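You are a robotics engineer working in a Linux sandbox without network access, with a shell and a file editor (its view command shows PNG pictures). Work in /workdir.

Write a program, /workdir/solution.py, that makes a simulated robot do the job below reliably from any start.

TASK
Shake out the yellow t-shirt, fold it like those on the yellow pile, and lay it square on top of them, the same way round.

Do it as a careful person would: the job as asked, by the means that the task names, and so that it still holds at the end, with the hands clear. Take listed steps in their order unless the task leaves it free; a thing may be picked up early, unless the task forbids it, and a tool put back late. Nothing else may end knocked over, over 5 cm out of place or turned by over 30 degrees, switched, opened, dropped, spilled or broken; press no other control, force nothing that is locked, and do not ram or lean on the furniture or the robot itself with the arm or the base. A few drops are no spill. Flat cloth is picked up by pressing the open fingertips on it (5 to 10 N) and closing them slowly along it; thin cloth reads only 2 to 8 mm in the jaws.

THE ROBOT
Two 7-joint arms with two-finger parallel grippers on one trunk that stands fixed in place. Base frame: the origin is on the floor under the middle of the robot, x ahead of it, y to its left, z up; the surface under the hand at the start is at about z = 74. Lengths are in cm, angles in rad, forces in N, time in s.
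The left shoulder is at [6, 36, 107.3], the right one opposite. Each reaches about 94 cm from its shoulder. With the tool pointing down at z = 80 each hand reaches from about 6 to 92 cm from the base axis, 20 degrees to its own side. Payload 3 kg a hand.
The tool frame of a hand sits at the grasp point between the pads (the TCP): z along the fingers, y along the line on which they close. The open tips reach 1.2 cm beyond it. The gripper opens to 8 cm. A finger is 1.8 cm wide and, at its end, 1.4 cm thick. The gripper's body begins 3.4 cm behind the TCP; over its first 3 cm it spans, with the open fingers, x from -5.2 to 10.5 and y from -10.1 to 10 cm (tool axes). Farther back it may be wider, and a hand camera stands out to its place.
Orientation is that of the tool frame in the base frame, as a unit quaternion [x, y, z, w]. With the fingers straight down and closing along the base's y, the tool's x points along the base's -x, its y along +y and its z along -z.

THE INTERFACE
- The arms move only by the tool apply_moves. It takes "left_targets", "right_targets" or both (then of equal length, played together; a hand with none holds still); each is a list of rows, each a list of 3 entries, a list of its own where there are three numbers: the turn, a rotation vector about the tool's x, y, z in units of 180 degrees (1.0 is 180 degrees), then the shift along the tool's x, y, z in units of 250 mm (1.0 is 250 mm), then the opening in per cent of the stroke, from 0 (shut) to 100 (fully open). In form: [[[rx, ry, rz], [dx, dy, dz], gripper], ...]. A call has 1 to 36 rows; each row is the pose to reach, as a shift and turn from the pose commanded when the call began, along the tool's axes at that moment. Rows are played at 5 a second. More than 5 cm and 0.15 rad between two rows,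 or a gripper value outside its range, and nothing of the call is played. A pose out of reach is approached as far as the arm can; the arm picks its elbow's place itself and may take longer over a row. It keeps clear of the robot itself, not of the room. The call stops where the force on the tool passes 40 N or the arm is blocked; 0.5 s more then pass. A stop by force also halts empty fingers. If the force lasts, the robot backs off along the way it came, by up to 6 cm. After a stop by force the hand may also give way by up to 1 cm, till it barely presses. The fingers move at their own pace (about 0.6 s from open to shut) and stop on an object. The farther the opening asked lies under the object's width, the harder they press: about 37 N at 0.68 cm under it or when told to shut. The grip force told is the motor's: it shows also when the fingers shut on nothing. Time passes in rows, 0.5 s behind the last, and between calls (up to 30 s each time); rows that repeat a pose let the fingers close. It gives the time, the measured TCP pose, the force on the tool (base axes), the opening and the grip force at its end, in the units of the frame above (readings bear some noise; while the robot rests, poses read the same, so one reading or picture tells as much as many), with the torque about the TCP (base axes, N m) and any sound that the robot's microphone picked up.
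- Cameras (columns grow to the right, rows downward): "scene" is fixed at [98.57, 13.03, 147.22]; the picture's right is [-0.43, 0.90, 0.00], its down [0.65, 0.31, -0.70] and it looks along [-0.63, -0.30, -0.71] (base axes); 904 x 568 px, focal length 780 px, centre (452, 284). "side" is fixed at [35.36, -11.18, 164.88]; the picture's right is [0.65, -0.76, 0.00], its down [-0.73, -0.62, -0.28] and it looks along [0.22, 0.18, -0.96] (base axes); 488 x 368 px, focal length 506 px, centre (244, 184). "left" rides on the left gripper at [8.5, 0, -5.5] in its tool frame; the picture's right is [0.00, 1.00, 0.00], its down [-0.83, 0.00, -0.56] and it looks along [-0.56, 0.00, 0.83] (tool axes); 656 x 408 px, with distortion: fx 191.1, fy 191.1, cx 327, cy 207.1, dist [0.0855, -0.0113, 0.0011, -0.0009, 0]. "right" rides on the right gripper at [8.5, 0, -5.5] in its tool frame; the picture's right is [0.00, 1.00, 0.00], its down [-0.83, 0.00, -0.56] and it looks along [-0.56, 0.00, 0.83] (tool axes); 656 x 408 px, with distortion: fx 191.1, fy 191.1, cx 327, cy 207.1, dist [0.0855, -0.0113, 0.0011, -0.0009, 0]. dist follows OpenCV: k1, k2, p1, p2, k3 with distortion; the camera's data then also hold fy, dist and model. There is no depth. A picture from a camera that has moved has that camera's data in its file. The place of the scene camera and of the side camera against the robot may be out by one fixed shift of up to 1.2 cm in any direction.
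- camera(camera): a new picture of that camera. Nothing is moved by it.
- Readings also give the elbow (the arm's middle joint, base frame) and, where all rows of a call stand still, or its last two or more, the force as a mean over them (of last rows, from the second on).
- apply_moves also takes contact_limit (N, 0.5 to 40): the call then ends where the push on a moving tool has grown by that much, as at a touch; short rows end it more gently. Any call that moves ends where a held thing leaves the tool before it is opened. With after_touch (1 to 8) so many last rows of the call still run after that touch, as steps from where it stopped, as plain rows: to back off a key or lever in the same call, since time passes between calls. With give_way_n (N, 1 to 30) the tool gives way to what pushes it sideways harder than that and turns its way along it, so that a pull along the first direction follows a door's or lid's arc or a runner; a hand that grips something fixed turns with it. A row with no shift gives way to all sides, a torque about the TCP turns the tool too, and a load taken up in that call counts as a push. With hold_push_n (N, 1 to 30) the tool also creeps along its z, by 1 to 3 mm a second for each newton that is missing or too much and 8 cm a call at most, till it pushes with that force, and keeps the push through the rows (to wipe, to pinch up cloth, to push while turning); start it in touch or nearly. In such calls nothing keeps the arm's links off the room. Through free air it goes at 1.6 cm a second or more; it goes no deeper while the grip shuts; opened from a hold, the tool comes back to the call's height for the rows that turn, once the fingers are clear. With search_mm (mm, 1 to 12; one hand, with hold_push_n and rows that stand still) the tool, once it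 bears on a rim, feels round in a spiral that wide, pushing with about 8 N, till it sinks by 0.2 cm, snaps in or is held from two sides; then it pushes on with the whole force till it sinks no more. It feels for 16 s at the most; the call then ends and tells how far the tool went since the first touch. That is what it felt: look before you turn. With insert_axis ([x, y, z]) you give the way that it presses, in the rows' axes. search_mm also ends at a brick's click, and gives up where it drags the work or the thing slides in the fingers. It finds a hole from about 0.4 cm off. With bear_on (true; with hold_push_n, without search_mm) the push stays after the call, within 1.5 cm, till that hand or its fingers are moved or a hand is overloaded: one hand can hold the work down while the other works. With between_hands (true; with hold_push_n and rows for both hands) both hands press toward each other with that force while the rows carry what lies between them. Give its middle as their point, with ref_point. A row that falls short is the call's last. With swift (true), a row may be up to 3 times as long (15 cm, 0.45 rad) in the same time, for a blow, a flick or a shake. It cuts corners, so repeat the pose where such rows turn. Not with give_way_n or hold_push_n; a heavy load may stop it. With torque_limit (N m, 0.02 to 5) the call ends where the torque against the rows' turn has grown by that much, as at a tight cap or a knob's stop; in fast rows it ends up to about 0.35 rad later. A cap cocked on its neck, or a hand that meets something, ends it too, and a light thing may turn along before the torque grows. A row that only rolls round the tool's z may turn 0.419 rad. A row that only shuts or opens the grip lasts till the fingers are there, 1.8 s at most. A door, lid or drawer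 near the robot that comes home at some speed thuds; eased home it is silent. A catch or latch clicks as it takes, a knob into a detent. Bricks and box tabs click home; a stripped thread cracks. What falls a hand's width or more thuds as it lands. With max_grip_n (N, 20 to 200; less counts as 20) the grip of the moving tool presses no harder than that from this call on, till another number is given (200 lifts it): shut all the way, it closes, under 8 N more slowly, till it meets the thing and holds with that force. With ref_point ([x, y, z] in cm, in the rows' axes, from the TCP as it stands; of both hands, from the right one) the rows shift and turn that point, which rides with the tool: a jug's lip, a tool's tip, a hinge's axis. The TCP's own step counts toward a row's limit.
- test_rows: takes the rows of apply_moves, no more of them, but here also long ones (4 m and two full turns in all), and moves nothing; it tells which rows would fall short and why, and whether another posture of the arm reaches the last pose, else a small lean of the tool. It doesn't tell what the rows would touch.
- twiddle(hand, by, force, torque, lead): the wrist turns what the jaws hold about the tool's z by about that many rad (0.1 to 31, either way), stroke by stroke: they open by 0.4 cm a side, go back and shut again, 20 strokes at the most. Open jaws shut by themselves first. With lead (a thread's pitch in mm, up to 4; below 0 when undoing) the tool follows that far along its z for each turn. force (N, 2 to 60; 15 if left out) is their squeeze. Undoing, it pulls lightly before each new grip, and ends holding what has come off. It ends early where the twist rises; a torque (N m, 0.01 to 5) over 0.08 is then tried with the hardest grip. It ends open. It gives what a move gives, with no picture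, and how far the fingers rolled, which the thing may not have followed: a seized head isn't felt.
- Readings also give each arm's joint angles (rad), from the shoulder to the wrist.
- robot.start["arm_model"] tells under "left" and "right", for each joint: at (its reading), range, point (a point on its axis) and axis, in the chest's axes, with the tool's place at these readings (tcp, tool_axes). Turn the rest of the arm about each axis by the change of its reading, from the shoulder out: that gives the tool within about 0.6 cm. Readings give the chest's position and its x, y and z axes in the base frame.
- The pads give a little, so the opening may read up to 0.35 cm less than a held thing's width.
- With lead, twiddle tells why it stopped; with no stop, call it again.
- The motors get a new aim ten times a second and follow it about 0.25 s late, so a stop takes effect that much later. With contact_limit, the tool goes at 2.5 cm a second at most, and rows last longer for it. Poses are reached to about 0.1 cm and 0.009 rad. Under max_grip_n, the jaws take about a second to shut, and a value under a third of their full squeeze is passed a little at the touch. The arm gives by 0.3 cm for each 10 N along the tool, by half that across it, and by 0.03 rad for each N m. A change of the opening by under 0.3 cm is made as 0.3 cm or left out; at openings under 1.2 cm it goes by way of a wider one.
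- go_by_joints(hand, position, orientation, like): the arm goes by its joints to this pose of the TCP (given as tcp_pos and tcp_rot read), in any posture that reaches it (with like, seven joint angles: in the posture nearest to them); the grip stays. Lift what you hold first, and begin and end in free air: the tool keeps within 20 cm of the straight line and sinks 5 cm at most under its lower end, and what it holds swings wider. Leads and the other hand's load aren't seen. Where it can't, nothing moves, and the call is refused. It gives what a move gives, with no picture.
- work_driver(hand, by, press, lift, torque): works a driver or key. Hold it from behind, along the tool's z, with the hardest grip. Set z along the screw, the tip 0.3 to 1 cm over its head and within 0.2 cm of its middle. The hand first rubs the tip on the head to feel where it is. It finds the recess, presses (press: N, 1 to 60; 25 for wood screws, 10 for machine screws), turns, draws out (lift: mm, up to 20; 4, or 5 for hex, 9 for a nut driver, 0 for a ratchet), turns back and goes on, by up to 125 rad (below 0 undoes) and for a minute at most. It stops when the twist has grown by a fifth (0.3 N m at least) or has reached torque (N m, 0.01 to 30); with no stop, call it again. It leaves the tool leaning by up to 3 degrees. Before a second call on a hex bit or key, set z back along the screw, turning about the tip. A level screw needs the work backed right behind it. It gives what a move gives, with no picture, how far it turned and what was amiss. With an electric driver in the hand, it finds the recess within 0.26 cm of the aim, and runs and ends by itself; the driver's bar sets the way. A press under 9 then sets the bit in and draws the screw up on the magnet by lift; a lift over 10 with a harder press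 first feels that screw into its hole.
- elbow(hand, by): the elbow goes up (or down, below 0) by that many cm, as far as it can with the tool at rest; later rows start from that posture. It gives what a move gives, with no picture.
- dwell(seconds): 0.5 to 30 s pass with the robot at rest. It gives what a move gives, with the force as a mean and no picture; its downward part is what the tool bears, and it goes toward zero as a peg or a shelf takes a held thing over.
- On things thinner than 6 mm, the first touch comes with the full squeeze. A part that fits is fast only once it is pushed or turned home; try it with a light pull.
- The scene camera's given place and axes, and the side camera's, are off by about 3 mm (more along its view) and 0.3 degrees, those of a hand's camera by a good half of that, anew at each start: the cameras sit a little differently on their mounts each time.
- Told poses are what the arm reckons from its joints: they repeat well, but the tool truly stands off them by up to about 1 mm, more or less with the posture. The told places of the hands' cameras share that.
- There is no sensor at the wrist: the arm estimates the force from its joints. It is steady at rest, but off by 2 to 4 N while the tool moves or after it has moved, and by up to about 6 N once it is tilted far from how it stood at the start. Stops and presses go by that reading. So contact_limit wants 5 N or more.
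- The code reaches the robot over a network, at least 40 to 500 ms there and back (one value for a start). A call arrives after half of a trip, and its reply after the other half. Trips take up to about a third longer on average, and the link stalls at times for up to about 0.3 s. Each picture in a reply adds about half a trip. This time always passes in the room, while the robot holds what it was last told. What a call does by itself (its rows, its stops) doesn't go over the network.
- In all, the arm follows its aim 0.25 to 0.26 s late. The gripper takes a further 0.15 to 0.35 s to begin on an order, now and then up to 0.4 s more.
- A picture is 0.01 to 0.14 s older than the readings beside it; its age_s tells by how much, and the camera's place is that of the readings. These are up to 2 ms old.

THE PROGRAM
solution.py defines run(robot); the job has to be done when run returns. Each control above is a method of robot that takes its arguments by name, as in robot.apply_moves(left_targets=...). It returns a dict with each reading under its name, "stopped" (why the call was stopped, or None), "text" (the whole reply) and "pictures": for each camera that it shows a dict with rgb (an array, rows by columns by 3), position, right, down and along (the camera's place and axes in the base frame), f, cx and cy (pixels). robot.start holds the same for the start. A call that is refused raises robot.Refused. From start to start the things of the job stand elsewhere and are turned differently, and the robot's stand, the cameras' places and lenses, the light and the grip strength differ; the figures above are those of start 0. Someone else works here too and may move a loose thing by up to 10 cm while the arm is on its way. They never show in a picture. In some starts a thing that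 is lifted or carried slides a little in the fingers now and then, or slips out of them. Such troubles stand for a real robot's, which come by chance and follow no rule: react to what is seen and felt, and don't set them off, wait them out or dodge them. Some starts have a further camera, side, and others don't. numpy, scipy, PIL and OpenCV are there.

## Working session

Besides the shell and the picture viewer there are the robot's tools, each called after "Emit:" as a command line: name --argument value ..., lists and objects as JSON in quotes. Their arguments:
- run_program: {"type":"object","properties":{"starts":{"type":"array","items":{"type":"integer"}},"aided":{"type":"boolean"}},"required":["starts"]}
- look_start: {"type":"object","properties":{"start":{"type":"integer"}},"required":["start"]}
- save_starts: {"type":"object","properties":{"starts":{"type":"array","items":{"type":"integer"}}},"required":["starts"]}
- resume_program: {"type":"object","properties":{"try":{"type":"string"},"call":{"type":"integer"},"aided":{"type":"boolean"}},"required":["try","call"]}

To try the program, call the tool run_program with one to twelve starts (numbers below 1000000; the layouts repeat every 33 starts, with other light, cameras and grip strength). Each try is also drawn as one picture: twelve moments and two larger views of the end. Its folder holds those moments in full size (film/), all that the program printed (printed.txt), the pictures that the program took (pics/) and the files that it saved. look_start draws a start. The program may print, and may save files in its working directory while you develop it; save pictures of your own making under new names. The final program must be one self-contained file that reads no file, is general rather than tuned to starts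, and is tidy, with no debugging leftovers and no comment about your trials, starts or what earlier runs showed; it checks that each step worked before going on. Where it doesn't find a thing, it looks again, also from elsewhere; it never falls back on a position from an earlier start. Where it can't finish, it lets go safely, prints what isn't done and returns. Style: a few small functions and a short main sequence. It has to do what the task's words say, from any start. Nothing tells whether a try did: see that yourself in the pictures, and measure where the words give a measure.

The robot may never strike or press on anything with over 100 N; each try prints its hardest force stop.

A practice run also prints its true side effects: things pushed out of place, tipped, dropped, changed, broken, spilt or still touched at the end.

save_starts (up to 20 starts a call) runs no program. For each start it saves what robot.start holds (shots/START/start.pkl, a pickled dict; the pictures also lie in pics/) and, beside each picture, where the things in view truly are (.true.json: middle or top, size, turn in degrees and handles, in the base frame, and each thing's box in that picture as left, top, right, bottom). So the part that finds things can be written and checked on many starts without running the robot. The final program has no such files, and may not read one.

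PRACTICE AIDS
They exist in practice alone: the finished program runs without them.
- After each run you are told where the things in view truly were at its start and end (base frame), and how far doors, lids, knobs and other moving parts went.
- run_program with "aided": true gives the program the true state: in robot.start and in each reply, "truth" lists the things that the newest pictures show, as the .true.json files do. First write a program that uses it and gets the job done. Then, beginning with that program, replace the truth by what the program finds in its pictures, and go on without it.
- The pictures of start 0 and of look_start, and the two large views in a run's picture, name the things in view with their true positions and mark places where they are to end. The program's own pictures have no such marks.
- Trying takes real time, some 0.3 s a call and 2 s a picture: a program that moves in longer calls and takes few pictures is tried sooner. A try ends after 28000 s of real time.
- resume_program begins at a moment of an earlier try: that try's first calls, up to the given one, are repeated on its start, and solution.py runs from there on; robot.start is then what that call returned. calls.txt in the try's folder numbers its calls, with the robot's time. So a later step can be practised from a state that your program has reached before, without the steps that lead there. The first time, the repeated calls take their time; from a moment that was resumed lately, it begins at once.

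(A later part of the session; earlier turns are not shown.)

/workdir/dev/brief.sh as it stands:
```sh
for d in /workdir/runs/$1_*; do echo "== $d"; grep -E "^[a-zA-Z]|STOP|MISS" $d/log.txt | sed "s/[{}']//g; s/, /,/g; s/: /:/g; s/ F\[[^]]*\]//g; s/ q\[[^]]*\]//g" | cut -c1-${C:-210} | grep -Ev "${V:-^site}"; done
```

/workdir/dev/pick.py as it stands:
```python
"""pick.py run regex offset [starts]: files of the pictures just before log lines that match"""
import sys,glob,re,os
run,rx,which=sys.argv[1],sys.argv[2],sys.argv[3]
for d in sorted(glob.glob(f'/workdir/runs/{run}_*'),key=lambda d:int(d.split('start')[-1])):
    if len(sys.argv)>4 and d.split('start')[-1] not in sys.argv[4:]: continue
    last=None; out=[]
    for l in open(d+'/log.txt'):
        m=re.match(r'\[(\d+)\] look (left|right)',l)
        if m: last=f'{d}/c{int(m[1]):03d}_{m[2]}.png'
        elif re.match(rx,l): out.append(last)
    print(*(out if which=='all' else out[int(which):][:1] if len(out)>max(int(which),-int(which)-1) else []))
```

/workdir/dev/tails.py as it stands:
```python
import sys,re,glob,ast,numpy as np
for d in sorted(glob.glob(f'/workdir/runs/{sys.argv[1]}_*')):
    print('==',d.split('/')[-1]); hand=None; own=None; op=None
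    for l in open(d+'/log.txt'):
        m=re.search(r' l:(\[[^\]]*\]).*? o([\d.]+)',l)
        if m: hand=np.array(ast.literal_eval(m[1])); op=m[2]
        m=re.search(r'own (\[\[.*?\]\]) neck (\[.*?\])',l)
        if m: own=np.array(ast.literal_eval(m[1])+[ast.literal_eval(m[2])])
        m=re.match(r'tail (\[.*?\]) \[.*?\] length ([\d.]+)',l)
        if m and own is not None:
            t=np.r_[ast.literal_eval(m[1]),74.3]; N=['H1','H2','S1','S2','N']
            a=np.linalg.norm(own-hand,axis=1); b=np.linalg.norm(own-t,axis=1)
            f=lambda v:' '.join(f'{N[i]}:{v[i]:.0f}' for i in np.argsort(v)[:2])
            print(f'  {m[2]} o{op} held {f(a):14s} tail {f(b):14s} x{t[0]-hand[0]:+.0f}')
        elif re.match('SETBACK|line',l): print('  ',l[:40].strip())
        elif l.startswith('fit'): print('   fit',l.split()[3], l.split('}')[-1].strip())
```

```bash
cd /workdir; C=150 V='^tension|^straighten' sh dev/brief.sh 032 | sed -n '297,360p'; python3 dev/tails.py 032; NOT=1 Z=79.5 BOX=16,16,0.1 python3 dev/tv.py /tmp/a.png 6 $(python3 dev/pick.py 032 '^stack' all)
```

```text
measure 3.4 0.97 560
site [65.5,-43.2] -3.117 [20.4,22.7,3.4,41.2,44.2,6.8,11.4,15.1]
tail [54.1,4.9] [-0.5,-0.8] length 48.3
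tail [62.3,-6.0] [0.1,-1.0] length 56.6
fit [34.3,-10.3] 54.5 coll:(0.0,0.0),shou:(0.0,0.3),slee:(0.0,0.5),cuff:(0.0,0.7),armp:(0.0,0.3),side:(0.0,0.9),hem:(0.8,1.0) [13.4,44.5]
next tip [73.0,16.9]
tail [54.6,0.5] [0.2,-1.0] length 51.6
tail [46.5,11.0] [-0.5,-0.9] length 45.5
tail [52.9,1.7] [0.2,-1.0] length 50.8
tail [49.8,2.2] [-0.0,-1.0] length 50.9
tail [59.5,-1.5] [0.5,-0.9] length 53.1
fit [65.4,-4.4] 139.4 coll:(1.0,1.0),shou:(1.0,1.0),slee:(0.5,1.0),cuff:(0.0,0.9),armp:(0.0,0.8),side:(0.0,0.6),hem:(0.0,0.0) [-18.1,36.8]
fit [52.4,-18.5] 94.9 coll:(0.0,0.2),shou:(0.0,1.0),slee:(0.0,1.0),cuff:(0.0,0.9),armp:(0.0,0.8),side:(0.0,0.7),hem:(0.1,0.0) 0.0 0.0
line [-10.1,1.8] [-10.1,41.6] False False
fit [50.2,-14.2] 88.6 coll:(1.0,1.0),shou:(0.2,1.0),slee:(0.0,0.9),cuff:(0.0,0.9),armp:(0.0,1.0),side:(0.0,1.0),hem:(0.2,1.0) 21.0 22.0
line [-10.1,1.1] [-10.1,46.3] True True
strip [54.6,-13.0] 1.59 [19.8,47.1] 0.965 444 [-1.2,13.7]
pile [65.5,-43.1] -3.119 [20.5,22.8] 0.94
[133] t=320.9 w=2767 n=5 g66 contact_limit r:[65.8,-49.4,76.0] y-1.56 L-0.00,0.35 o7.98 MISS 2.6 STOP stopped in row 3 (right hand):the force on the t
[135] t=324.4 w=2770 n=6 g65 contact_limit r:[65.7,-47.3,76.2] y-1.55 L-0.01,0.35 o7.98 MISS 4.3 STOP stopped in row 3 (right hand):the force on the t
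[137] t=327.6 w=2773 n=8 g63 contact_limit r:[65.7,-46.0,76.1] y-1.55 L-0.01,0.35 o7.98 MISS 6.8 STOP stopped in row 3 (right hand):the force on the t
pile [65.0,-34.2] -3.073 [20.5,22.7] 0.94
[144] t=337.6 w=2782 n=4 g65 contact_limit r:[65.9,-43.4,76.3] y-1.51 L-0.02,0.35 o7.98 STOP stopped in row 3 (right hand):the force on the tool chang
[146] t=340.8 w=2785 n=5 g64 contact_limit r:[65.9,-42.2,76.4] y-1.51 L-0.02,0.35 o7.98 MISS 2.5 STOP stopped in row 3 (right hand):the force on the t
pile [64.6,-30.1] -3.024 [20.4,22.8] 0.94
pile [64.3,-29.0] -2.991 [20.4,22.7] 0.94
strip [54.6,-13.1] 1.59 [19.8,47.1] 0.964 446 [-1.2,13.7]
middle pinch 0.74 0.72
run-up -3.5
stack [-0.4,-1.0] [-0.2,1.2] [20.6,24.9] bulge 0.3 484 [-0.4,-1.2]
pile [64.1,-28.7] -3.0 [21.3,25.2] 0.96
pile [65.6,-42.8] -3.094 [21.3,25.2] 0.96
END None
== 032_start38
  49.3 o0.55 held S2:2 N:25      tail H2:3 S1:6      x+0
  57.2 o0.27 held H2:2 H1:28     tail S2:2 N:15      x-3
   fit 139.3 [-17.4, 42.4]
   fit 87.4 90.0 3.0
   line [-10.1, 1.4] [-10.1, 46.5] True Tru
== 032_start46
  49.3 o0.68 held S2:2 N:25      tail H2:3 S1:5      x+1
  58.2 o0.3 held H2:2 H1:29     tail S2:3 N:9       x-1
   fit 136.8 [-17.0, 44.1]
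   fit 86.4 80.0 73.0
   line [-10.1, 1.8] [-10.1, 46.8] True Tru
== 032_start49
  48.9 o0.66 held S2:2 N:25      tail H2:3 S1:6      x-0
  53.4 o0.3 held H2:2 H1:30     tail S2:1 N:8       x-7
   fit 139.0 [-17.7, 41.3]
   fit 90.9 75.0 65.0
   line [-10.1, 1.3] [-10.1, 41.4] True Fal
   fit 90.9 0.0 0.0
   line [-10.1, 0.7] [-10.1, 46.7] False Tr
   fit 89.9 0.0 0.0
   line [-10.1, 0.7] [-10.1, 46.3] True Tru
== 032_start53
  48.4 o0.53 held S2:1 N:25      tail H2:3 S1:5      x-4
  55.6 o0.3 held H2:2 H1:30     tail S2:1 N:11      x-9
   fit 139.8 [-17.5, 42.9]
   fit 87.2 62.0 56.0
   line [-10.1, 1.2] [-10.1, 39.9] True Fal
   fit 92.6 0.0 0.0
   line [-10.1, 1.1] [-10.1, 46.0] False Tr
   fit 89.0 2.0 9.0
   line [-10.1, 0.7] [-10.1, 46.6] True Tru
== 032_start59
  47.1 o0.48 held S2:1 N:24      tail H2:5 S1:9      x-0
  49.7 o0.34 held H2:5 H1:28     tail S2:1 N:13      x-13
   SETBACK the shirt hangs over the table's
  40.9 o0.28 held S2:16 N:18     tail H2:4 H1:10     x+2
  49.6 o0.75 held H2:5 H1:22     tail S2:2 N:10      x-2
  52.8 o0.35 held S2:2 N:25      tail H2:3 S1:3      x-2
  48.3 o0.39 held S1:2 H2:4      tail S2:2 H1:22     x-6
  52.5 o0.36 held S2:3 N:27      tail H2:2 S1:4      x-3
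  58.0 o0.28 held H2:2 H1:29     tail S2:2 N:12      x-6
   fit 136.7 [-16.4, 43.7]
   fit 88.3 57.0 73.0
   line [-10.1, 1.7] [-10.1, 43.1] True Fal
   fit 91.5 0.0 0.0
   line [-10.1, 0.9] [-10.1, 46.7] False Tr
   fit 90.0 4.0 3.0
   line [-10.1, 1.2] [-10.1, 46.3] True Tru
== 032_start60
  49.4 o0.63 held S2:2 N:25      tail H2:2 S1:5      x-2
  59.5 o0.26 held H2:1 H1:29     tail S2:2 N:16      x-0
   fit 137.9 [-16.9, 43.7]
   fit 84.8 70.0 78.0
   line [-10.1, 1.4] [-10.1, 46.0] True Tru
== 032_start69
  49.2 o0.45 held S2:1 N:24      tail H2:2 S1:8      x-0
  58.8 o0.27 held H2:2 H1:30     tail S2:1 N:11      x+5
   fit 136.7 [-16.3, 44.4]
   fit 82.4 75.0 116.0
   line [-10.1, 1.3] [-10.1, 46.6] True Tru
== 032_start70
  48.7 o0.48 held S2:1 N:24      tail H2:3 S1:4      x+1
  52.2 o0.31 held H2:2 H1:31     tail S2:1 N:5       x-7
  50.8 o0.35 held S2:0 N:25      tail H2:3 S1:15     x+6
  52.2 o0.34 held H2:3 H1:29     tail S2:1 N:15      x-10
  51.8 o0.36 held S2:1 N:24      tail S1:2 H2:10     x+5
  51.0 o0.34 held S1:2 N:26      tail H1:4 S2:10     x-1
  39.1 o0.79 held H1:6 S2:20     tail S1:2 N:4       x+5
  50.6 o0.75 held S1:3 N:13      tail H1:3 H2:10     x-7
   SETBACK the shirt did not come open
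  39.7 o0.68 held S1:9 N:13      tail H1:3 H2:9      x-1
  54.5 o0.33 held H1:3 H2:30     tail S1:3 N:12      x+1
   fit 134.2 [-18.7, 38.9]
   fit 93.4 0.0 0.0
   line [-10.1, 4.5] [-10.1, 46.9] False Fa
   fit 90.5 100.0 95.0
   line [-10.1, 1.2] [-10.1, 46.4] True Tru
== 032_start73
  49.1 o0.5 held S2:1 N:24      tail H2:2 S1:6      x-1
  55.7 o0.32 held H2:2 H1:28     tail S2:8 N:11      x+8
   fit 177.9 [-31.8, 45.2]
  41.8 o0.5 held H1:2 S1:2      tail S2:7 N:13      x-3
  45.3 o0.78 held S2:5 N:10      tail H2:2 H1:5      x+4
  49.9 o0.65 held H2:3 H1:24     tail N:3 S2:7       x-2
  47.9 o0.59 held S2:6 N:10      tail H2:3 S1:7      x+6
  51.1 o0.34 held H2:3 H1:25     tail S2:3 N:10      x-1
  47.9 o0.76 held S2:2 N:16      tail H2:4 S1:14     x+9
   SETBACK the shirt did not come open
  48.5 o0.4 held S2:4 N:19      tail S1:2 H2:4      x+3
  51.6 o0.42 held S1:2 N:25      tail H1:3 S2:8      x+0
  54.0 o0.36 held H1:2 S2:28     tail S1:2 N:10      x+4
   fit 140.1 [-16.5, 42.2]
   fit 80.7 0.0 0.0
   line [-10.1, 2.1] [-10.1, 46.3] False Tr
   fit 88.6 46.0 38.0
   line [-10.1, 1.2] [-10.1, 46.4] True Tru
   SETBACK the shirt does not lie square on
== 032_start81
  48.6 o0.51 held S2:1 N:24      tail H2:3 S1:6      x-1
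  58.3 o0.23 held H2:2 H1:28     tail S2:1 N:15      x-4
   fit 136.8 [-16.3, 42.6]
   fit 90.1 80.0 87.0
   line [-10.1, 1.4] [-10.1, 39.2] True Fal
   fit 91.7 0.0 0.0
   line [-10.1, 1.3] [-10.1, 46.0] False Tr
   fit 90.8 1.0 0.0
   line [-10.1, 0.8] [-10.1, 46.5] True Tru
   SETBACK the sides are not folded neatly
  47.7 o0.42 held H1:8 H2:8      tail N:2 S1:9       x+3
  53.7 o0.24 held N:8 S1:20      tail H1:3 H2:8      x-5
   fit -59.2 [13.9, 0.9]
  53.7 o0.36 held S2:2 N:26      tail H2:2 S1:10     x+4
   fit -139.9 [-20.0, 7.3]
  54.0 o0.35 held H2:2 H1:27     tail S2:6 N:11      x-6
   fit 130.8 [-16.0, 39.2]
   fit 84.8 254.0 240.0
   line [-10.1, 2.2] [-10.1, 46.2] True Fal
   fit 90.6 0.0 0.0
   line [-10.1, 1.0] [-10.1, 46.3] False Tr
   fit 90.6 0.0 0.0
   line [-10.1, 0.4] [-10.1, 46.3] True Tru
   SETBACK the sides are not folded neatly
  56.3 o0.24 held H2:5 H1:28     tail N:4 S2:7       x+2
   fit 67.6 [10.2, 45.1]
  50.6 o0.41 held H1:3 H2:25     tail N:3 S1:3       x-8
  47.3 o0.41 held N:1 S1:22      tail H1:4 H2:8      x-3
  49.4 o0.35 held H1:7 H2:10     tail N:2 S2:4       x+1
  54.3 o0.32 held N:9 S2:19      tail H2:4 H1:10     x-3
   fit -112.0 [-1.1, -0.1]
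  55.8 o0.31 held S1:2 N:26      tail H1:6 S2:9      x-4
   fit -145.1 [-19.4, 6.2]
  57.9 o0.34 held H1:2 H2:28     tail S1:3 N:10      x-8
   fit 136.3 [-18.4, 41.9]
   fit 84.5 0.0 0.0
   line [-10.1, 0.9] [-10.1, 46.0] False Tr
   fit 88.1 0.0 0.0
   line [-10.1, 0.7] [-10.1, 46.7] True Tru
== 032_start83
  48.2 o0.46 held S2:2 N:25      tail H2:3 S1:3      x-3
  54.5 o0.24 held H2:3 H1:29     tail S2:6 N:7       x+7
   fit 51.8 [16.2, 44.4]
   SETBACK the shirt hangs over the table's
   SETBACK the shirt is not in view
  52.9 o0.36 held S2:2 N:25      tail S1:3 H2:8      x+10
  54.2 o0.4 held S1:2 N:26      tail H1:2 S2:11     x-2
   fit -132.8 [-17.8, 3.6]
   SETBACK the shirt hangs over the table's
  41.5 o0.44 held S2:6 H1:24     tail H2:1 S1:11     x-2
  52.0 o0.4 held H2:1 H1:29     tail S2:7 N:9       x+8
  49.7 o0.32 held N:8 S2:10      tail H2:3 H1:15     x+0
  58.4 o0.22 held H2:3 H1:28     tail S2:2 N:13      x-4
   fit 137.9 [-16.9, 42.9]
   fit 85.0 43.0 45.0
   line [-10.1, 1.0] [-10.1, 38.0] True Fal
   fit 91.6 0.0 0.0
   line [-10.1, 0.8] [-10.1, 44.8] False Fa
   fit 91.9 0.0 0.0
   line [-10.1, 1.0] [-10.1, 44.9] True Fal
   fit 76.4 0.0 0.0
   SETBACK the shirt's far sleeve does not
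== 032_start91
  48.3 o0.51 held S2:1 N:24      tail H2:2 S1:9      x-3
  56.6 o0.25 held H2:4 H1:28     tail N:6 S2:11      x+5
   fit 54.5 [13.4, 44.5]
  51.6 o0.38 held H1:1 H2:27     tail S1:3 N:7       x-3
  45.5 o0.86 held N:4 S1:4       tail H1:2 H2:14     x-11
  50.8 o0.49 held H1:3 H2:27     tail S1:3 N:6       x-4
  50.9 o0.55 held S1:4 N:4       tail H1:2 H2:18     x-7
  53.1 o0.4 held H1:3 S2:28     tail S1:3 N:9       x+2
   fit 139.4 [-18.1, 36.8]
   fit 94.9 0.0 0.0
   line [-10.1, 1.8] [-10.1, 41.6] False Fa
   fit 88.6 21.0 22.0
   line [-10.1, 1.1] [-10.1, 46.3] True Tru
```

View /tmp/a.png

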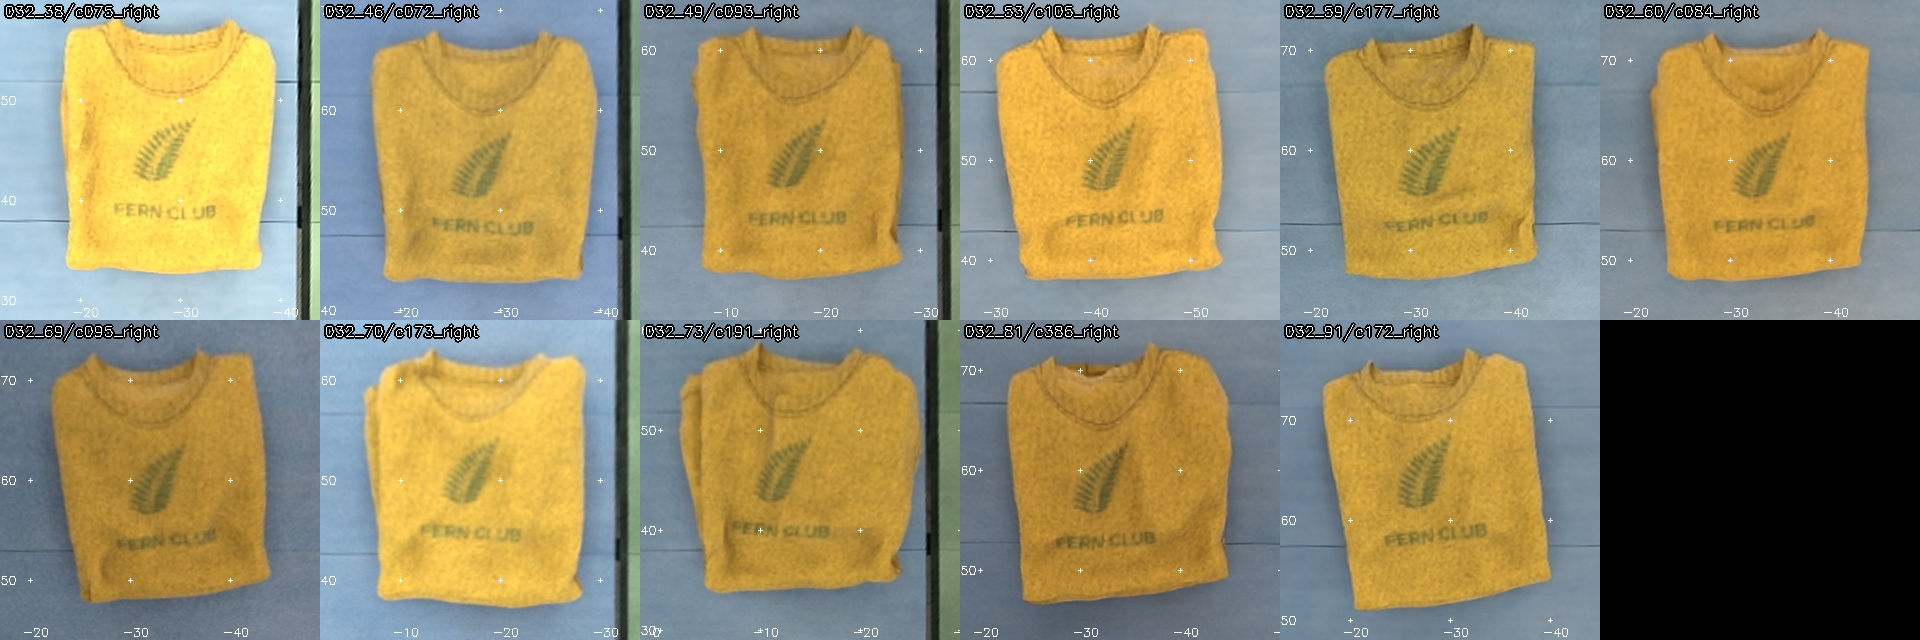

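```bash
cd /workdir; C=65,8 BOX=36,44,0.2 python3 dev/tv.py /tmp/a.png 4 $(python3 dev/pick.py 032 '^fit' all 83) $(python3 dev/pick.py 031 '^fit' all 50); grep -n "" runs/032_start83/log.txt | sed -n '150,260p' | cut -c1-260
```

```text
150:[132] t=343.1 w=2767 n=3 g48 l:[74.5, 10.6, 75.7] y-1.61 L0.00,0.00 F[-1.6, -0.1, 4.3] o4.38 q[0.1, 0.3, -0.3, -1.1] 
151:[133] t=347.8 w=2792 n=11 g49 hold_push_n l:[74.6, 10.5, 75.6] y-1.61 L-0.00,-0.01 F[-0.1, -0.2, 6.6] o0.36 q[0.1, 0.3, -0.3, -1.1] 
152:[134] t=353.7 w=2826 n=21 g35 r:[42.0, -48.0, 111.8] y0.00 L0.00,0.00 F[0.5, -0.7, 0.1] o8.0 q[0.0, -0.3, -0.2, -0.2] l:[66.7, -4.7, 135.6] y0.00 L0.39,-0.26 F[-0.1, 0.3, 0.2] o0.34 q[0.5, 0.2, -0.1, 0.6] 
153:[135] t=356.4 w=2839 n=8 g35 swift l:[66.7, -4.7, 135.6] y0.00 L0.39,-0.26 F[-0.4, -0.2, -0.1] o0.32 q[0.5, 0.2, -0.1, 0.6] 
154:[136] t=361.3 w=2862 n=20 g29 l:[66.6, 42.4, 101.8] y0.00 L0.00,0.00 F[0.1, -1.0, 0.3] o0.32 q[-0.1, -0.1, 0.0, -0.1] 
155:[137] t=363.5 w=2872 n=6 g30 swift r:[62.6, -8.4, 107.6] y0.00 L-0.20,0.00 F[-0.7, 1.1, -0.6] o8.0 q[0.4, 0.1, 0.1, 0.4] 
156:[138] look right own [[68.5, 27.2, 74.2], [68.0, 10.3, 74.2], [65.9, 33.7, 74.1], [64.6, 41.6, 92.1]] neck [68.6, 45.0, 94.5] open 0.27 top 102.1{} PILE[([76.0, -33.3], -89.0), ([76.8, -32.8], -91.0)]
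157:tail [66.6, 12.6] [0.3, -0.9] length 49.7
158:[139] t=366.2 w=2887 n=4 g29 l:[66.6, 42.4, 115.8] y0.00 L0.00,0.00 F[-0.6, -1.1, -1.6] o3.62 q[-0.1, -0.1, 0.0, -0.1] 
159:[140] t=368.3 w=2889 n=5 g38 swift r:[41.9, -48.0, 111.8] y0.00 L0.00,0.00 F[0.1, 0.2, 0.6] o8.0 q[0.0, -0.3, -0.2, -0.2] 
160:[141] t=371.0 w=2891 n=5 g48 swift l:[66.5, 12.7, 83.9] y-1.24 L0.00,0.00 F[-0.6, -0.7, 0.4] o4.42 q[0.2, 0.2, -0.2, -0.8] 
161:[142] t=373.3 w=2897 n=3 g48 l:[66.4, 12.6, 75.8] y-1.24 L0.00,0.00 F[0.3, 1.0, 0.9] o4.42 q[0.2, 0.2, -0.2, -0.7] 
162:[143] t=378.0 w=2918 n=11 g49 hold_push_n l:[66.6, 12.6, 75.5] y-1.24 L0.00,0.00 F[-0.6, 0.9, 7.9] o0.24 q[0.2, 0.2, -0.2, -0.7] 
163:[144] t=382.4 w=2940 n=17 g35 r:[42.0, -48.0, 111.8] y0.00 L0.00,0.00 F[0.1, -0.2, 0.6] o8.0 q[0.0, -0.3, -0.2, -0.2] l:[66.9, -4.4, 135.7] y0.00 L0.39,-0.26 F[-0.8, 0.1, -1.6] o0.22 q[0.5, 0.2, -0.1, 0.6] 
164:[145] t=384.9 w=2950 n=8 g35 swift l:[66.9, -4.4, 135.5] y0.00 L0.39,-0.26 F[0.3, -0.1, 0.8] o0.22 q[0.5, 0.2, -0.1, 0.6] 
165:[146] t=389.9 w=2970 n=20 g29 l:[66.8, 42.6, 101.7] y0.00 L0.00,0.00 F[-0.9, -0.6, 0.2] o0.22 q[-0.0, -0.1, 0.0, -0.1] 
166:[147] t=392.2 w=2979 n=6 g30 swift r:[62.7, -8.5, 107.6] y0.00 L-0.20,0.00 F[-1.0, -0.4, 0.0] o8.0 q[0.4, 0.1, 0.1, 0.4] 
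167:[148] look right own [[71.8, 36.1, 74.6], [69.3, 43.3, 100.0], [68.8, 21.8, 74.1], [62.2, -0.8, 74.3]] neck [68.2, 13.1, 74.4] open 0.29 top 101.3{} PILE[([76.0, -33.3], -89.0), ([76.8, -32.8], -91.0)]
168:tail [62.5, 1.2] [0.1, -1.0] length 58.4
169:[149] t=394.9 w=2990 n=5 g25 swift r:[62.4, 1.2, 83.9] y1.70 L0.00,0.00 F[-0.2, 0.5, 0.8] o4.36 q[0.4, 0.3, -0.2, -1.0] 
170:[150] t=396.4 w=2995 n=3 g26 r:[62.4, 1.2, 75.7] y1.70 L0.00,0.00 F[0.0, -0.3, -0.1] o4.36 q[0.4, 0.2, -0.3, -0.9] 
171:[151] t=405.9 w=3031 n=11 g26 hold_push_n r:[62.5, 1.2, 75.5] y1.70 L0.01,0.00 F[-0.2, 0.6, 6.0] o0.36 q[0.4, 0.2, -0.3, -0.9] 
172:[152] t=413.1 w=3072 n=30 g25 l:[54.9, 35.1, 76.8] y0.10 L0.00,0.00 F[0.3, -1.2, 0.0] o0.22 q[0.1, -0.0, 0.1, 0.1] r:[54.9, -19.0, 76.9] y1.80 L0.00,0.00 F[-1.2, 0.6, 1.5] o0.34 q[0.1, 0.2, -0.3, -1.2] 
173:[153] t=415.0 w=3081 n=3 g37 r:[55.0, -19.1, 84.8] y1.80 L0.00,0.00 F[-1.7, -0.3, 0.2] o3.64 q[-0.0, 0.3, -0.2, -1.3] 
174:[154] t=417.3 w=3092 n=6 g29 swift r:[69.3, -1.9, 115.6] y0.00 L-0.09,0.06 F[-0.4, -0.7, 1.9] o8.0 q[0.4, 0.2, -0.0, 0.5] 
175:[155] look right own [[76.1, 12.9, 75.1], [57.5, 36.1, 75.4], [85.8, 20.0, 74.4], [54.8, -18.3, 76.0]] neck [76.3, -6.5, 74.2] open 0.63 top 77.2{} PILE[]
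176:fit [75.5, -6.3] 137.9 {'coll': (1.0, 1.0), 'shou': (1.0, 1.0), 'slee': (0.7, 1.0), 'cuff': (0.0, 0.9), 'armp': (0.0, 1.0), 'side': (0.0, 0.7), 'hem': (0.0, 0.0)} [-16.9, 42.9]
177:[156] t=421.1 w=3112 n=8 g21 swift r:[80.2, 3.1, 83.6] y3.10 L0.45,-0.02 F[-0.1, -1.0, 0.2] o4.36 q[0.3, 0.3, -0.8, -2.2] 
178:[157] t=422.6 w=3119 n=3 g19 r:[80.3, 3.1, 75.8] y3.10 L0.45,-0.02 F[-2.6, -1.2, 5.0] o4.36 q[0.4, 0.3, -0.8, -2.2] 
179:[158] t=426.9 w=3138 n=11 g19 hold_push_n r:[80.3, 3.2, 75.7] y3.11 L0.44,-0.02 F[-1.2, -0.5, 7.3] o0.32 q[0.4, 0.3, -0.8, -2.2] 
180:[159] t=431.1 w=3159 n=16 g19 l:[78.8, 29.7, 125.7] y-0.57 L0.22,-0.02 F[-1.3, -3.3, -0.4] o0.22 q[0.1, 0.0, -0.0, -0.5] r:[78.6, -13.7, 121.6] y2.43 L0.24,0.07 F[-0.6, 3.6, -0.1] o0.32 q[0.0, 0.5, -0.3, -2.0] 
181:tension 3.5 43.8
182:[160] t=433.7 w=3172 n=8 g26 swift l:[79.0, 29.8, 125.3] y-0.57 L0.22,-0.02 F[0.4, -3.5, -1.7] o0.22 q[0.1, 0.0, -0.0, -0.5] r:[78.7, -13.9, 121.4] y2.43 L0.23,0.07 F[-0.1, 3.6, -1.9] o0.32 q[0.0, 0.4, -0.3, -2.0] 
183:[161] t=439.4 w=3203 n=23 g26 l:[53.7, 29.9, 76.2] y-0.57 L0.00,0.00 F[0.9, -2.1, 2.2] o0.22 q[0.1, 0.0, -0.0, -0.4] r:[53.7, -13.8, 76.2] y2.43 L0.00,0.00 F[0.6, 4.5, 5.2] o0.32 q[0.0, 0.4, -0.5, -1.6] 
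184:[162] t=447.4 w=3237 n=3 g26 l:[53.8, 30.0, 84.2] y-0.57 L0.00,0.00 F[-1.5, 0.2, 0.3] o3.62 q[0.1, 0.0, -0.0, -0.4] r:[53.6, -13.9, 84.0] y2.43 L0.00,0.00 F[1.1, 0.0, -1.0] o3.62 q[-0.1, 0.5, -0.4, -1.7] 
185:[163] t=449.8 w=3238 n=7 g14 swift l:[67.8, 26.1, 115.6] y0.00 L-0.20,0.00 F[1.2, 0.3, -0.2] o8.0 q[0.2, -0.0, 0.0, 0.1] r:[67.6, -10.1, 115.6] y0.00 L-0.20,0.00 F[-0.7, -0.8, 1.1] o8.0 q[0.2, 0.3, -0.0, 0.4] 
186:[164] look left own [[72.9, 14.3, 74.5], [52.5, 24.9, 76.5], [66.2, -4.0, 75.4], [86.3, -8.5, 74.1]] neck [59.0, -17.1, 74.2] open 0.64 top 77.7{} PILE[]
187:[165] look right own [[72.9, 14.3, 74.5], [52.5, 24.9, 76.5], [66.2, -4.0, 75.4], [86.3, -8.5, 74.1]] neck [59.0, -17.1, 74.2] open 0.64 top 77.7{} PILE[]
188:fit [58.4, -16.7] 85.0 {'coll': (1.0, 1.0), 'shou': (0.1, 1.0), 'slee': (0.0, 1.0), 'cuff': (0.0, 1.0), 'armp': (0.0, 0.8), 'side': (0.0, 0.5), 'hem': (0.0, 0.0)} 43.0 45.0
189:line [-10.1, 1.0] [-10.1, 38.0] True False
190:[166] t=453.0 w=3243 n=4 g15 swift r:[68.4, -15.1, 84.0] y1.48 L0.00,0.00 F[-0.6, 1.6, 1.8] o4.42 q[-0.0, 0.4, -0.3, -1.0] l:[71.6, 18.9, 84.0] y-1.66 L0.00,0.00 F[-0.1, 0.5, 0.6] o4.4 q[0.1, 0.2, -0.2, -1.3] 
191:[167] t=454.7 w=3247 n=3 g21 r:[68.4, -15.2, 75.6] y1.48 L0.00,0.00 F[-1.1, -0.4, 1.7] o4.42 q[0.0, 0.3, -0.4, -0.9] l:[71.6, 18.9, 75.8] y-1.66 L0.00,0.00 F[-1.9, 1.5, 5.7] o4.38 q[0.1, 0.2, -0.2, -1.3] 
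192:[168] t=463.6 w=3297 n=11 g21 hold_push_n r:[68.5, -15.2, 75.5] y1.48 L0.00,0.00 F[0.9, 0.7, 6.7] o0.32 q[0.0, 0.3, -0.4, -0.9] l:[71.6, 18.9, 75.8] y-1.66 L-0.00,-0.00 F[-1.9, 0.6, 7.0] o0.8 q[0.1, 0.2, -0.2, -1.3] 
193:[169] t=467.4 w=3320 n=14 g21 l:[78.7, 25.3, 123.6] y-1.57 L0.19,-0.03 F[-0.5, 0.3, -0.6] o0.76 q[0.0, 0.2, -0.1, -1.4] r:[78.7, -9.2, 123.6] y1.57 L0.32,0.12 F[-0.9, 0.6, -0.6] o0.32 q[0.1, 0.4, -0.3, -1.1] 
194:tension 0.1 35.7
195:[170] t=470.9 w=3340 n=8 g24 swift l:[78.6, 25.8, 123.5] y-1.57 L0.19,-0.03 F[-0.4, -0.8, -0.9] o0.72 q[0.0, 0.2, -0.1, -1.4] r:[78.8, -9.7, 123.4] y1.57 L0.32,0.11 F[-0.2, -0.7, 0.2] o0.32 q[0.1, 0.4, -0.3, -1.1] 
196:[171] t=476.3 w=3379 n=22 g22 l:[53.6, 26.0, 76.2] y-1.57 L0.00,0.00 F[1.3, -0.2, 6.2] o0.72 q[0.0, 0.1, -0.3, -1.2] r:[53.7, -9.9, 76.0] y1.57 L0.00,0.00 F[-0.9, 0.0, 2.2] o0.32 q[0.1, 0.3, -0.5, -0.7] 
197:[172] t=479.9 w=3398 n=3 g23 l:[53.6, 26.0, 84.2] y-1.57 L0.00,0.00 F[1.0, -0.6, -1.1] o3.6 q[-0.1, 0.3, -0.2, -1.3] r:[53.7, -9.8, 84.1] y1.57 L0.00,0.00 F[1.0, 0.5, -0.6] o3.62 q[0.0, 0.4, -0.3, -0.8] 
198:[173] t=482.1 w=3400 n=5 g14 swift l:[67.7, 26.0, 115.8] y0.00 L-0.20,0.00 F[-0.7, -0.2, -0.7] o8.0 q[0.0, 0.1, -0.0, 0.2] r:[67.7, -9.9, 115.7] y0.00 L-0.20,0.00 F[-2.9, -0.4, 0.8] o7.98 q[0.2, 0.3, -0.1, 0.4] 
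199:[174] look left own [[57.2, 23.0, 75.7], [75.3, 28.3, 77.0], [86.7, -1.4, 74.7], [69.1, -1.2, 75.0]] neck [61.1, -12.3, 74.2] open 0.65 top 77.8{} PILE[]
200:[175] look right own [[57.2, 23.0, 75.7], [75.3, 28.3, 77.0], [86.7, -1.4, 74.7], [69.1, -1.2, 75.0]] neck [61.1, -12.3, 74.2] open 0.65 top 77.8{} PILE[]
201:fit [60.4, -11.9] 91.6 {'coll': (1.0, 1.0), 'shou': (0.3, 1.0), 'slee': (0.0, 1.0), 'cuff': (0.0, 1.0), 'armp': (0.0, 0.8), 'side': (0.0, 0.8), 'hem': (0.0, 0.0)} 0.0 0.0
202:line [-10.1, 0.8] [-10.1, 44.8] False False
203:[176] t=485.4 w=3404 n=4 g16 swift r:[70.5, -9.4, 84.1] y1.60 L0.00,0.00 F[-1.0, -0.3, 2.5] o4.38 q[0.0, 0.4, -0.4, -1.0] l:[69.2, 31.6, 84.1] y-1.54 L0.00,0.00 F[-1.6, 0.4, -0.3] o4.36 q[-0.2, 0.3, -0.2, -1.3] 
204:[177] t=486.9 w=3407 n=3 g27 r:[70.4, -9.5, 75.7] y1.60 L0.00,0.00 F[-1.5, 1.1, -0.2] o4.38 q[0.1, 0.4, -0.5, -1.0] l:[69.2, 31.7, 75.8] y-1.54 L0.00,0.00 F[-0.1, 0.3, 0.8] o4.36 q[-0.1, 0.2, -0.3, -1.3] 
205:[178] t=491.2 w=3429 n=11 g27 hold_push_n r:[70.5, -9.4, 75.5] y1.60 L0.00,-0.00 F[-2.0, 1.5, 7.1] o0.36 q[0.1, 0.4, -0.5, -1.0] l:[69.3, 31.7, 75.4] y-1.55 L0.00,0.00 F[-0.3, 0.7, 6.2] o0.28 q[-0.1, 0.2, -0.3, -1.3] 
206:[179] t=495.0 w=3452 n=14 g27 l:[78.9, 29.0, 123.6] y-1.57 L0.17,-0.02 F[0.5, -0.3, 0.4] o0.28 q[-0.1, 0.3, -0.2, -1.4] r:[78.7, -13.0, 123.6] y1.57 L0.29,0.09 F[-0.9, -0.1, -0.9] o0.34 q[0.1, 0.5, -0.3, -1.2] 
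207:tension 0.1 42.7
208:[180] t=498.6 w=3471 n=8 g30 swift l:[78.8, 29.5, 123.6] y-1.57 L0.17,-0.02 F[0.6, -0.7, 1.0] o0.28 q[-0.1, 0.3, -0.2, -1.4] r:[78.7, -13.5, 123.7] y1.57 L0.28,0.09 F[-0.9, 0.9, 0.7] o0.34 q[0.1, 0.4, -0.3, -1.2] 
209:[181] t=504.8 w=3503 n=22 g28 l:[53.6, 29.3, 76.1] y-1.57 L0.00,0.00 F[0.4, -0.2, 1.3] o0.28 q[-0.1, 0.2, -0.3, -1.2] r:[53.6, -13.3, 76.2] y1.57 L0.00,0.00 F[0.1, -0.8, 2.0] o0.32 q[0.0, 0.4, -0.5, -0.8] 
210:[182] t=506.7 w=3512 n=3 g30 l:[53.7, 29.3, 84.2] y-1.57 L0.00,0.00 F[0.7, -0.8, -0.2] o3.56 q[-0.2, 0.3, -0.2, -1.3] r:[53.7, -13.4, 84.1] y1.57 L0.00,0.00 F[-1.4, 0.7, 0.1] o3.62 q[-0.1, 0.5, -0.4, -0.9] 
211:[183] t=508.9 w=3515 n=5 g14 swift l:[67.8, 26.0, 115.6] y0.00 L-0.20,0.00 F[-0.7, -0.6, -1.7] o8.0 q[-0.0, 0.2, -0.0, 0.2] r:[67.7, -10.1, 115.6] y0.00 L-0.20,0.00 F[-1.2, -0.5, 1.0] o8.0 q[0.2, 0.3, -0.1, 0.5] 
212:[184] look left own [[70.6, 28.5, 74.2], [58.0, 24.7, 76.9], [69.7, -7.2, 75.2], [86.7, -4.7, 74.1]] neck [60.3, -16.0, 74.2] open 0.65 top 77.1{} PILE[]
213:[185] look right own [[70.6, 28.5, 74.2], [58.0, 24.7, 76.9], [69.7, -7.2, 75.2], [86.7, -4.7, 74.1]] neck [60.3, -16.0, 74.2] open 0.65 top 77.1{} PILE[]
214:fit [59.9, -15.7] 91.9 {'coll': (1.0, 1.0), 'shou': (0.1, 1.0), 'slee': (0.0, 1.0), 'cuff': (0.0, 1.0), 'armp': (0.0, 0.8), 'side': (0.0, 0.7), 'hem': (0.3, 0.5)} 0.0 0.0
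215:line [-10.1, 1.0] [-10.1, 44.9] True False
216:[186] t=512.0 w=3520 n=4 g16 swift r:[69.8, -13.1, 84.1] y1.60 L0.00,0.00 F[-0.7, -0.8, 2.2] o4.42 q[-0.1, 0.5, -0.5, -1.0] l:[68.5, 28.0, 84.1] y-1.54 L0.00,0.00 F[-0.3, -0.7, 0.8] o4.42 q[-0.2, 0.4, -0.3, -1.2] 
217:[187] t=513.7 w=3524 n=3 g27 r:[69.9, -13.0, 75.7] y1.60 L0.00,0.00 F[-0.8, 0.9, 1.8] o4.42 q[-0.0, 0.4, -0.5, -1.0] l:[68.4, 28.1, 75.6] y-1.54 L0.00,0.00 F[-0.4, -0.3, 1.7] o4.42 q[-0.2, 0.3, -0.4, -1.2] 
218:[188] t=522.8 w=3572 n=11 g27 hold_push_n r:[69.9, -13.0, 75.5] y1.60 L-0.00,0.00 F[-3.0, -0.5, 7.4] o0.36 q[-0.0, 0.4, -0.5, -1.0] l:[68.5, 28.1, 75.5] y-1.54 L-0.00,-0.00 F[-1.3, -0.1, 7.5] o0.3 q[-0.2, 0.3, -0.4, -1.2] 
219:[189] t=526.6 w=3596 n=14 g27 l:[78.8, 28.9, 123.6] y-1.58 L0.17,-0.02 F[0.1, -0.7, -1.2] o0.28 q[-0.1, 0.4, -0.2, -1.4] r:[78.5, -12.8, 123.6] y1.56 L0.29,0.09 F[-1.2, 1.1, -1.2] o0.36 q[0.0, 0.5, -0.3, -1.1] 
220:tension 0.9 42.6
221:[190] t=529.2 w=3609 n=8 g30 swift l:[78.9, 29.4, 123.5] y-1.58 L0.17,-0.02 F[0.0, -0.9, -1.5] o0.28 q[-0.1, 0.4, -0.2, -1.4] r:[78.6, -13.3, 123.4] y1.56 L0.28,0.09 F[-1.0, 1.7, -1.3] o0.36 q[-0.0, 0.5, -0.3, -1.1] 
222:[191] t=534.7 w=3636 n=22 g28 l:[53.6, 29.3, 76.1] y-1.58 L0.00,0.00 F[0.4, 0.4, 0.5] o0.28 q[-0.2, 0.3, -0.5, -1.1] r:[53.6, -13.4, 76.0] y1.56 L0.00,0.00 F[-0.3, 0.1, 1.8] o0.36 q[-0.0, 0.4, -0.6, -0.7] 
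223:[192] t=536.8 w=3646 n=3 g30 l:[53.6, 29.2, 84.2] y-1.58 L0.00,0.00 F[0.0, 0.1, 0.0] o3.58 q[-0.3, 0.4, -0.3, -1.2] r:[53.6, -13.4, 84.1] y1.56 L0.00,0.00 F[-1.2, 0.3, 1.8] o3.56 q[-0.1, 0.6, -0.4, -0.8] 
224:[193] t=539.0 w=3647 n=5 g14 swift l:[67.7, 26.0, 115.6] y0.00 L-0.20,0.00 F[-0.9, 0.3, -0.7] o8.0 q[-0.1, 0.4, -0.1, 0.2] r:[67.5, -10.1, 115.5] y0.00 L-0.20,0.00 F[-1.1, -0.9, 0.6] o8.0 q[0.1, 0.4, -0.1, 0.5] 
225:[194] look left own [[57.8, 30.9, 74.8], [77.3, 21.4, 75.2], [82.6, -5.3, 74.6], [69.2, -5.7, 76.6]] neck [60.8, -16.7, 74.2] open 0.67 top 77.3{} PILE[]
226:[195] look right own [[57.8, 30.9, 74.8], [77.3, 21.4, 75.2], [82.6, -5.3, 74.6], [69.2, -5.7, 76.6]] neck [60.8, -16.7, 74.2] open 0.67 top 77.3{} PILE[]
227:fit [54.8, -15.9] 76.4 {'coll': (0.2, 0.6), 'shou': (0.0, 0.8), 'slee': (0.0, 0.2), 'cuff': (0.0, 0.4), 'armp': (0.0, 0.3), 'side': (0.0, 0.7), 'hem': (0.7, 0.4)} 0.0 0.0
228:SETBACK the shirt's far sleeve does not lie open
229:[196] t=542.5 w=3652 n=2 g14 l:[67.7, 26.1, 118.6] y0.00 L-0.20,0.00 F[-0.6, -0.7, -1.1] o3.62 q[-0.1, 0.3, -0.1, 0.2] r:[67.5, -10.1, 118.6] y0.00 L-0.19,0.00 F[0.4, 1.4, 0.7] o3.64 q[0.1, 0.4, -0.1, 0.5] 
230:[197] t=544.7 w=3653 n=5 g20 swift l:[41.8, 51.9, 111.7] y0.00 L0.00,0.00 F[0.2, -0.4, 0.7] o3.62 q[-0.5, 0.1, 0.0, -0.4] 
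231:[198] t=547.9 w=3655 n=6 g48 swift r:[42.0, -48.0, 111.5] y0.00 L0.00,0.00 F[-0.6, 0.6, 0.5] o3.64 q[-0.4, 0.1, 0.0, -0.4] 
232:[199] t=549.9 w=3657 n=2 g47 l:[41.8, 51.9, 114.7] y0.00 L0.00,0.00 F[-0.5, -0.2, -0.4] o3.62 q[-0.5, 0.0, 0.0, -0.4] r:[41.9, -48.1, 114.5] y0.00 L0.00,0.00 F[-1.1, 0.9, 1.7] o3.64 q[-0.4, 0.0, 0.0, -0.4] 
233:[200] t=551.4 w=3658 n=2 g48 swift l:[41.8, 51.9, 111.7] y0.00 L0.00,0.00 F[-0.6, -0.6, -0.5] o3.62 q[-0.5, 0.0, 0.0, -0.4] 
234:[201] t=552.9 w=3659 n=2 g47 swift r:[41.8, -48.2, 111.5] y0.00 L0.00,0.00 F[0.6, -0.4, -0.3] o3.64 q[-0.4, 0.0, 0.0, -0.4] 
235:[202] t=555.4 w=3660 n=5 g51 swift r:[77.6, -33.5, 109.6] y0.00 L-0.15,0.00 F[-0.5, -1.9, 1.9] o8.0 q[-0.1, 0.2, -0.1, 0.1] 
236:[203] look right own [[57.8, 30.9, 74.8], [77.3, 21.4, 75.2], [82.6, -5.3, 74.6], [69.2, -5.7, 76.6]] neck [60.8, -16.7, 74.2] open 0.67 top 77.3{} PILE[([76.0, -33.3], -89.0), ([76.8, -32.8], -91.0)]
237:[204] look scene own [[57.8, 30.9, 74.8], [77.3, 21.4, 75.2], [82.6, -5.3, 74.6], [69.2, -5.7, 76.6]] neck [60.8, -16.7, 74.2] open 0.67 top 77.3{} PILE[([76.0, -33.3], -89.0), ([76.8, -32.8], -91.0)]
238:END the shirt's far sleeve does not lie open
```

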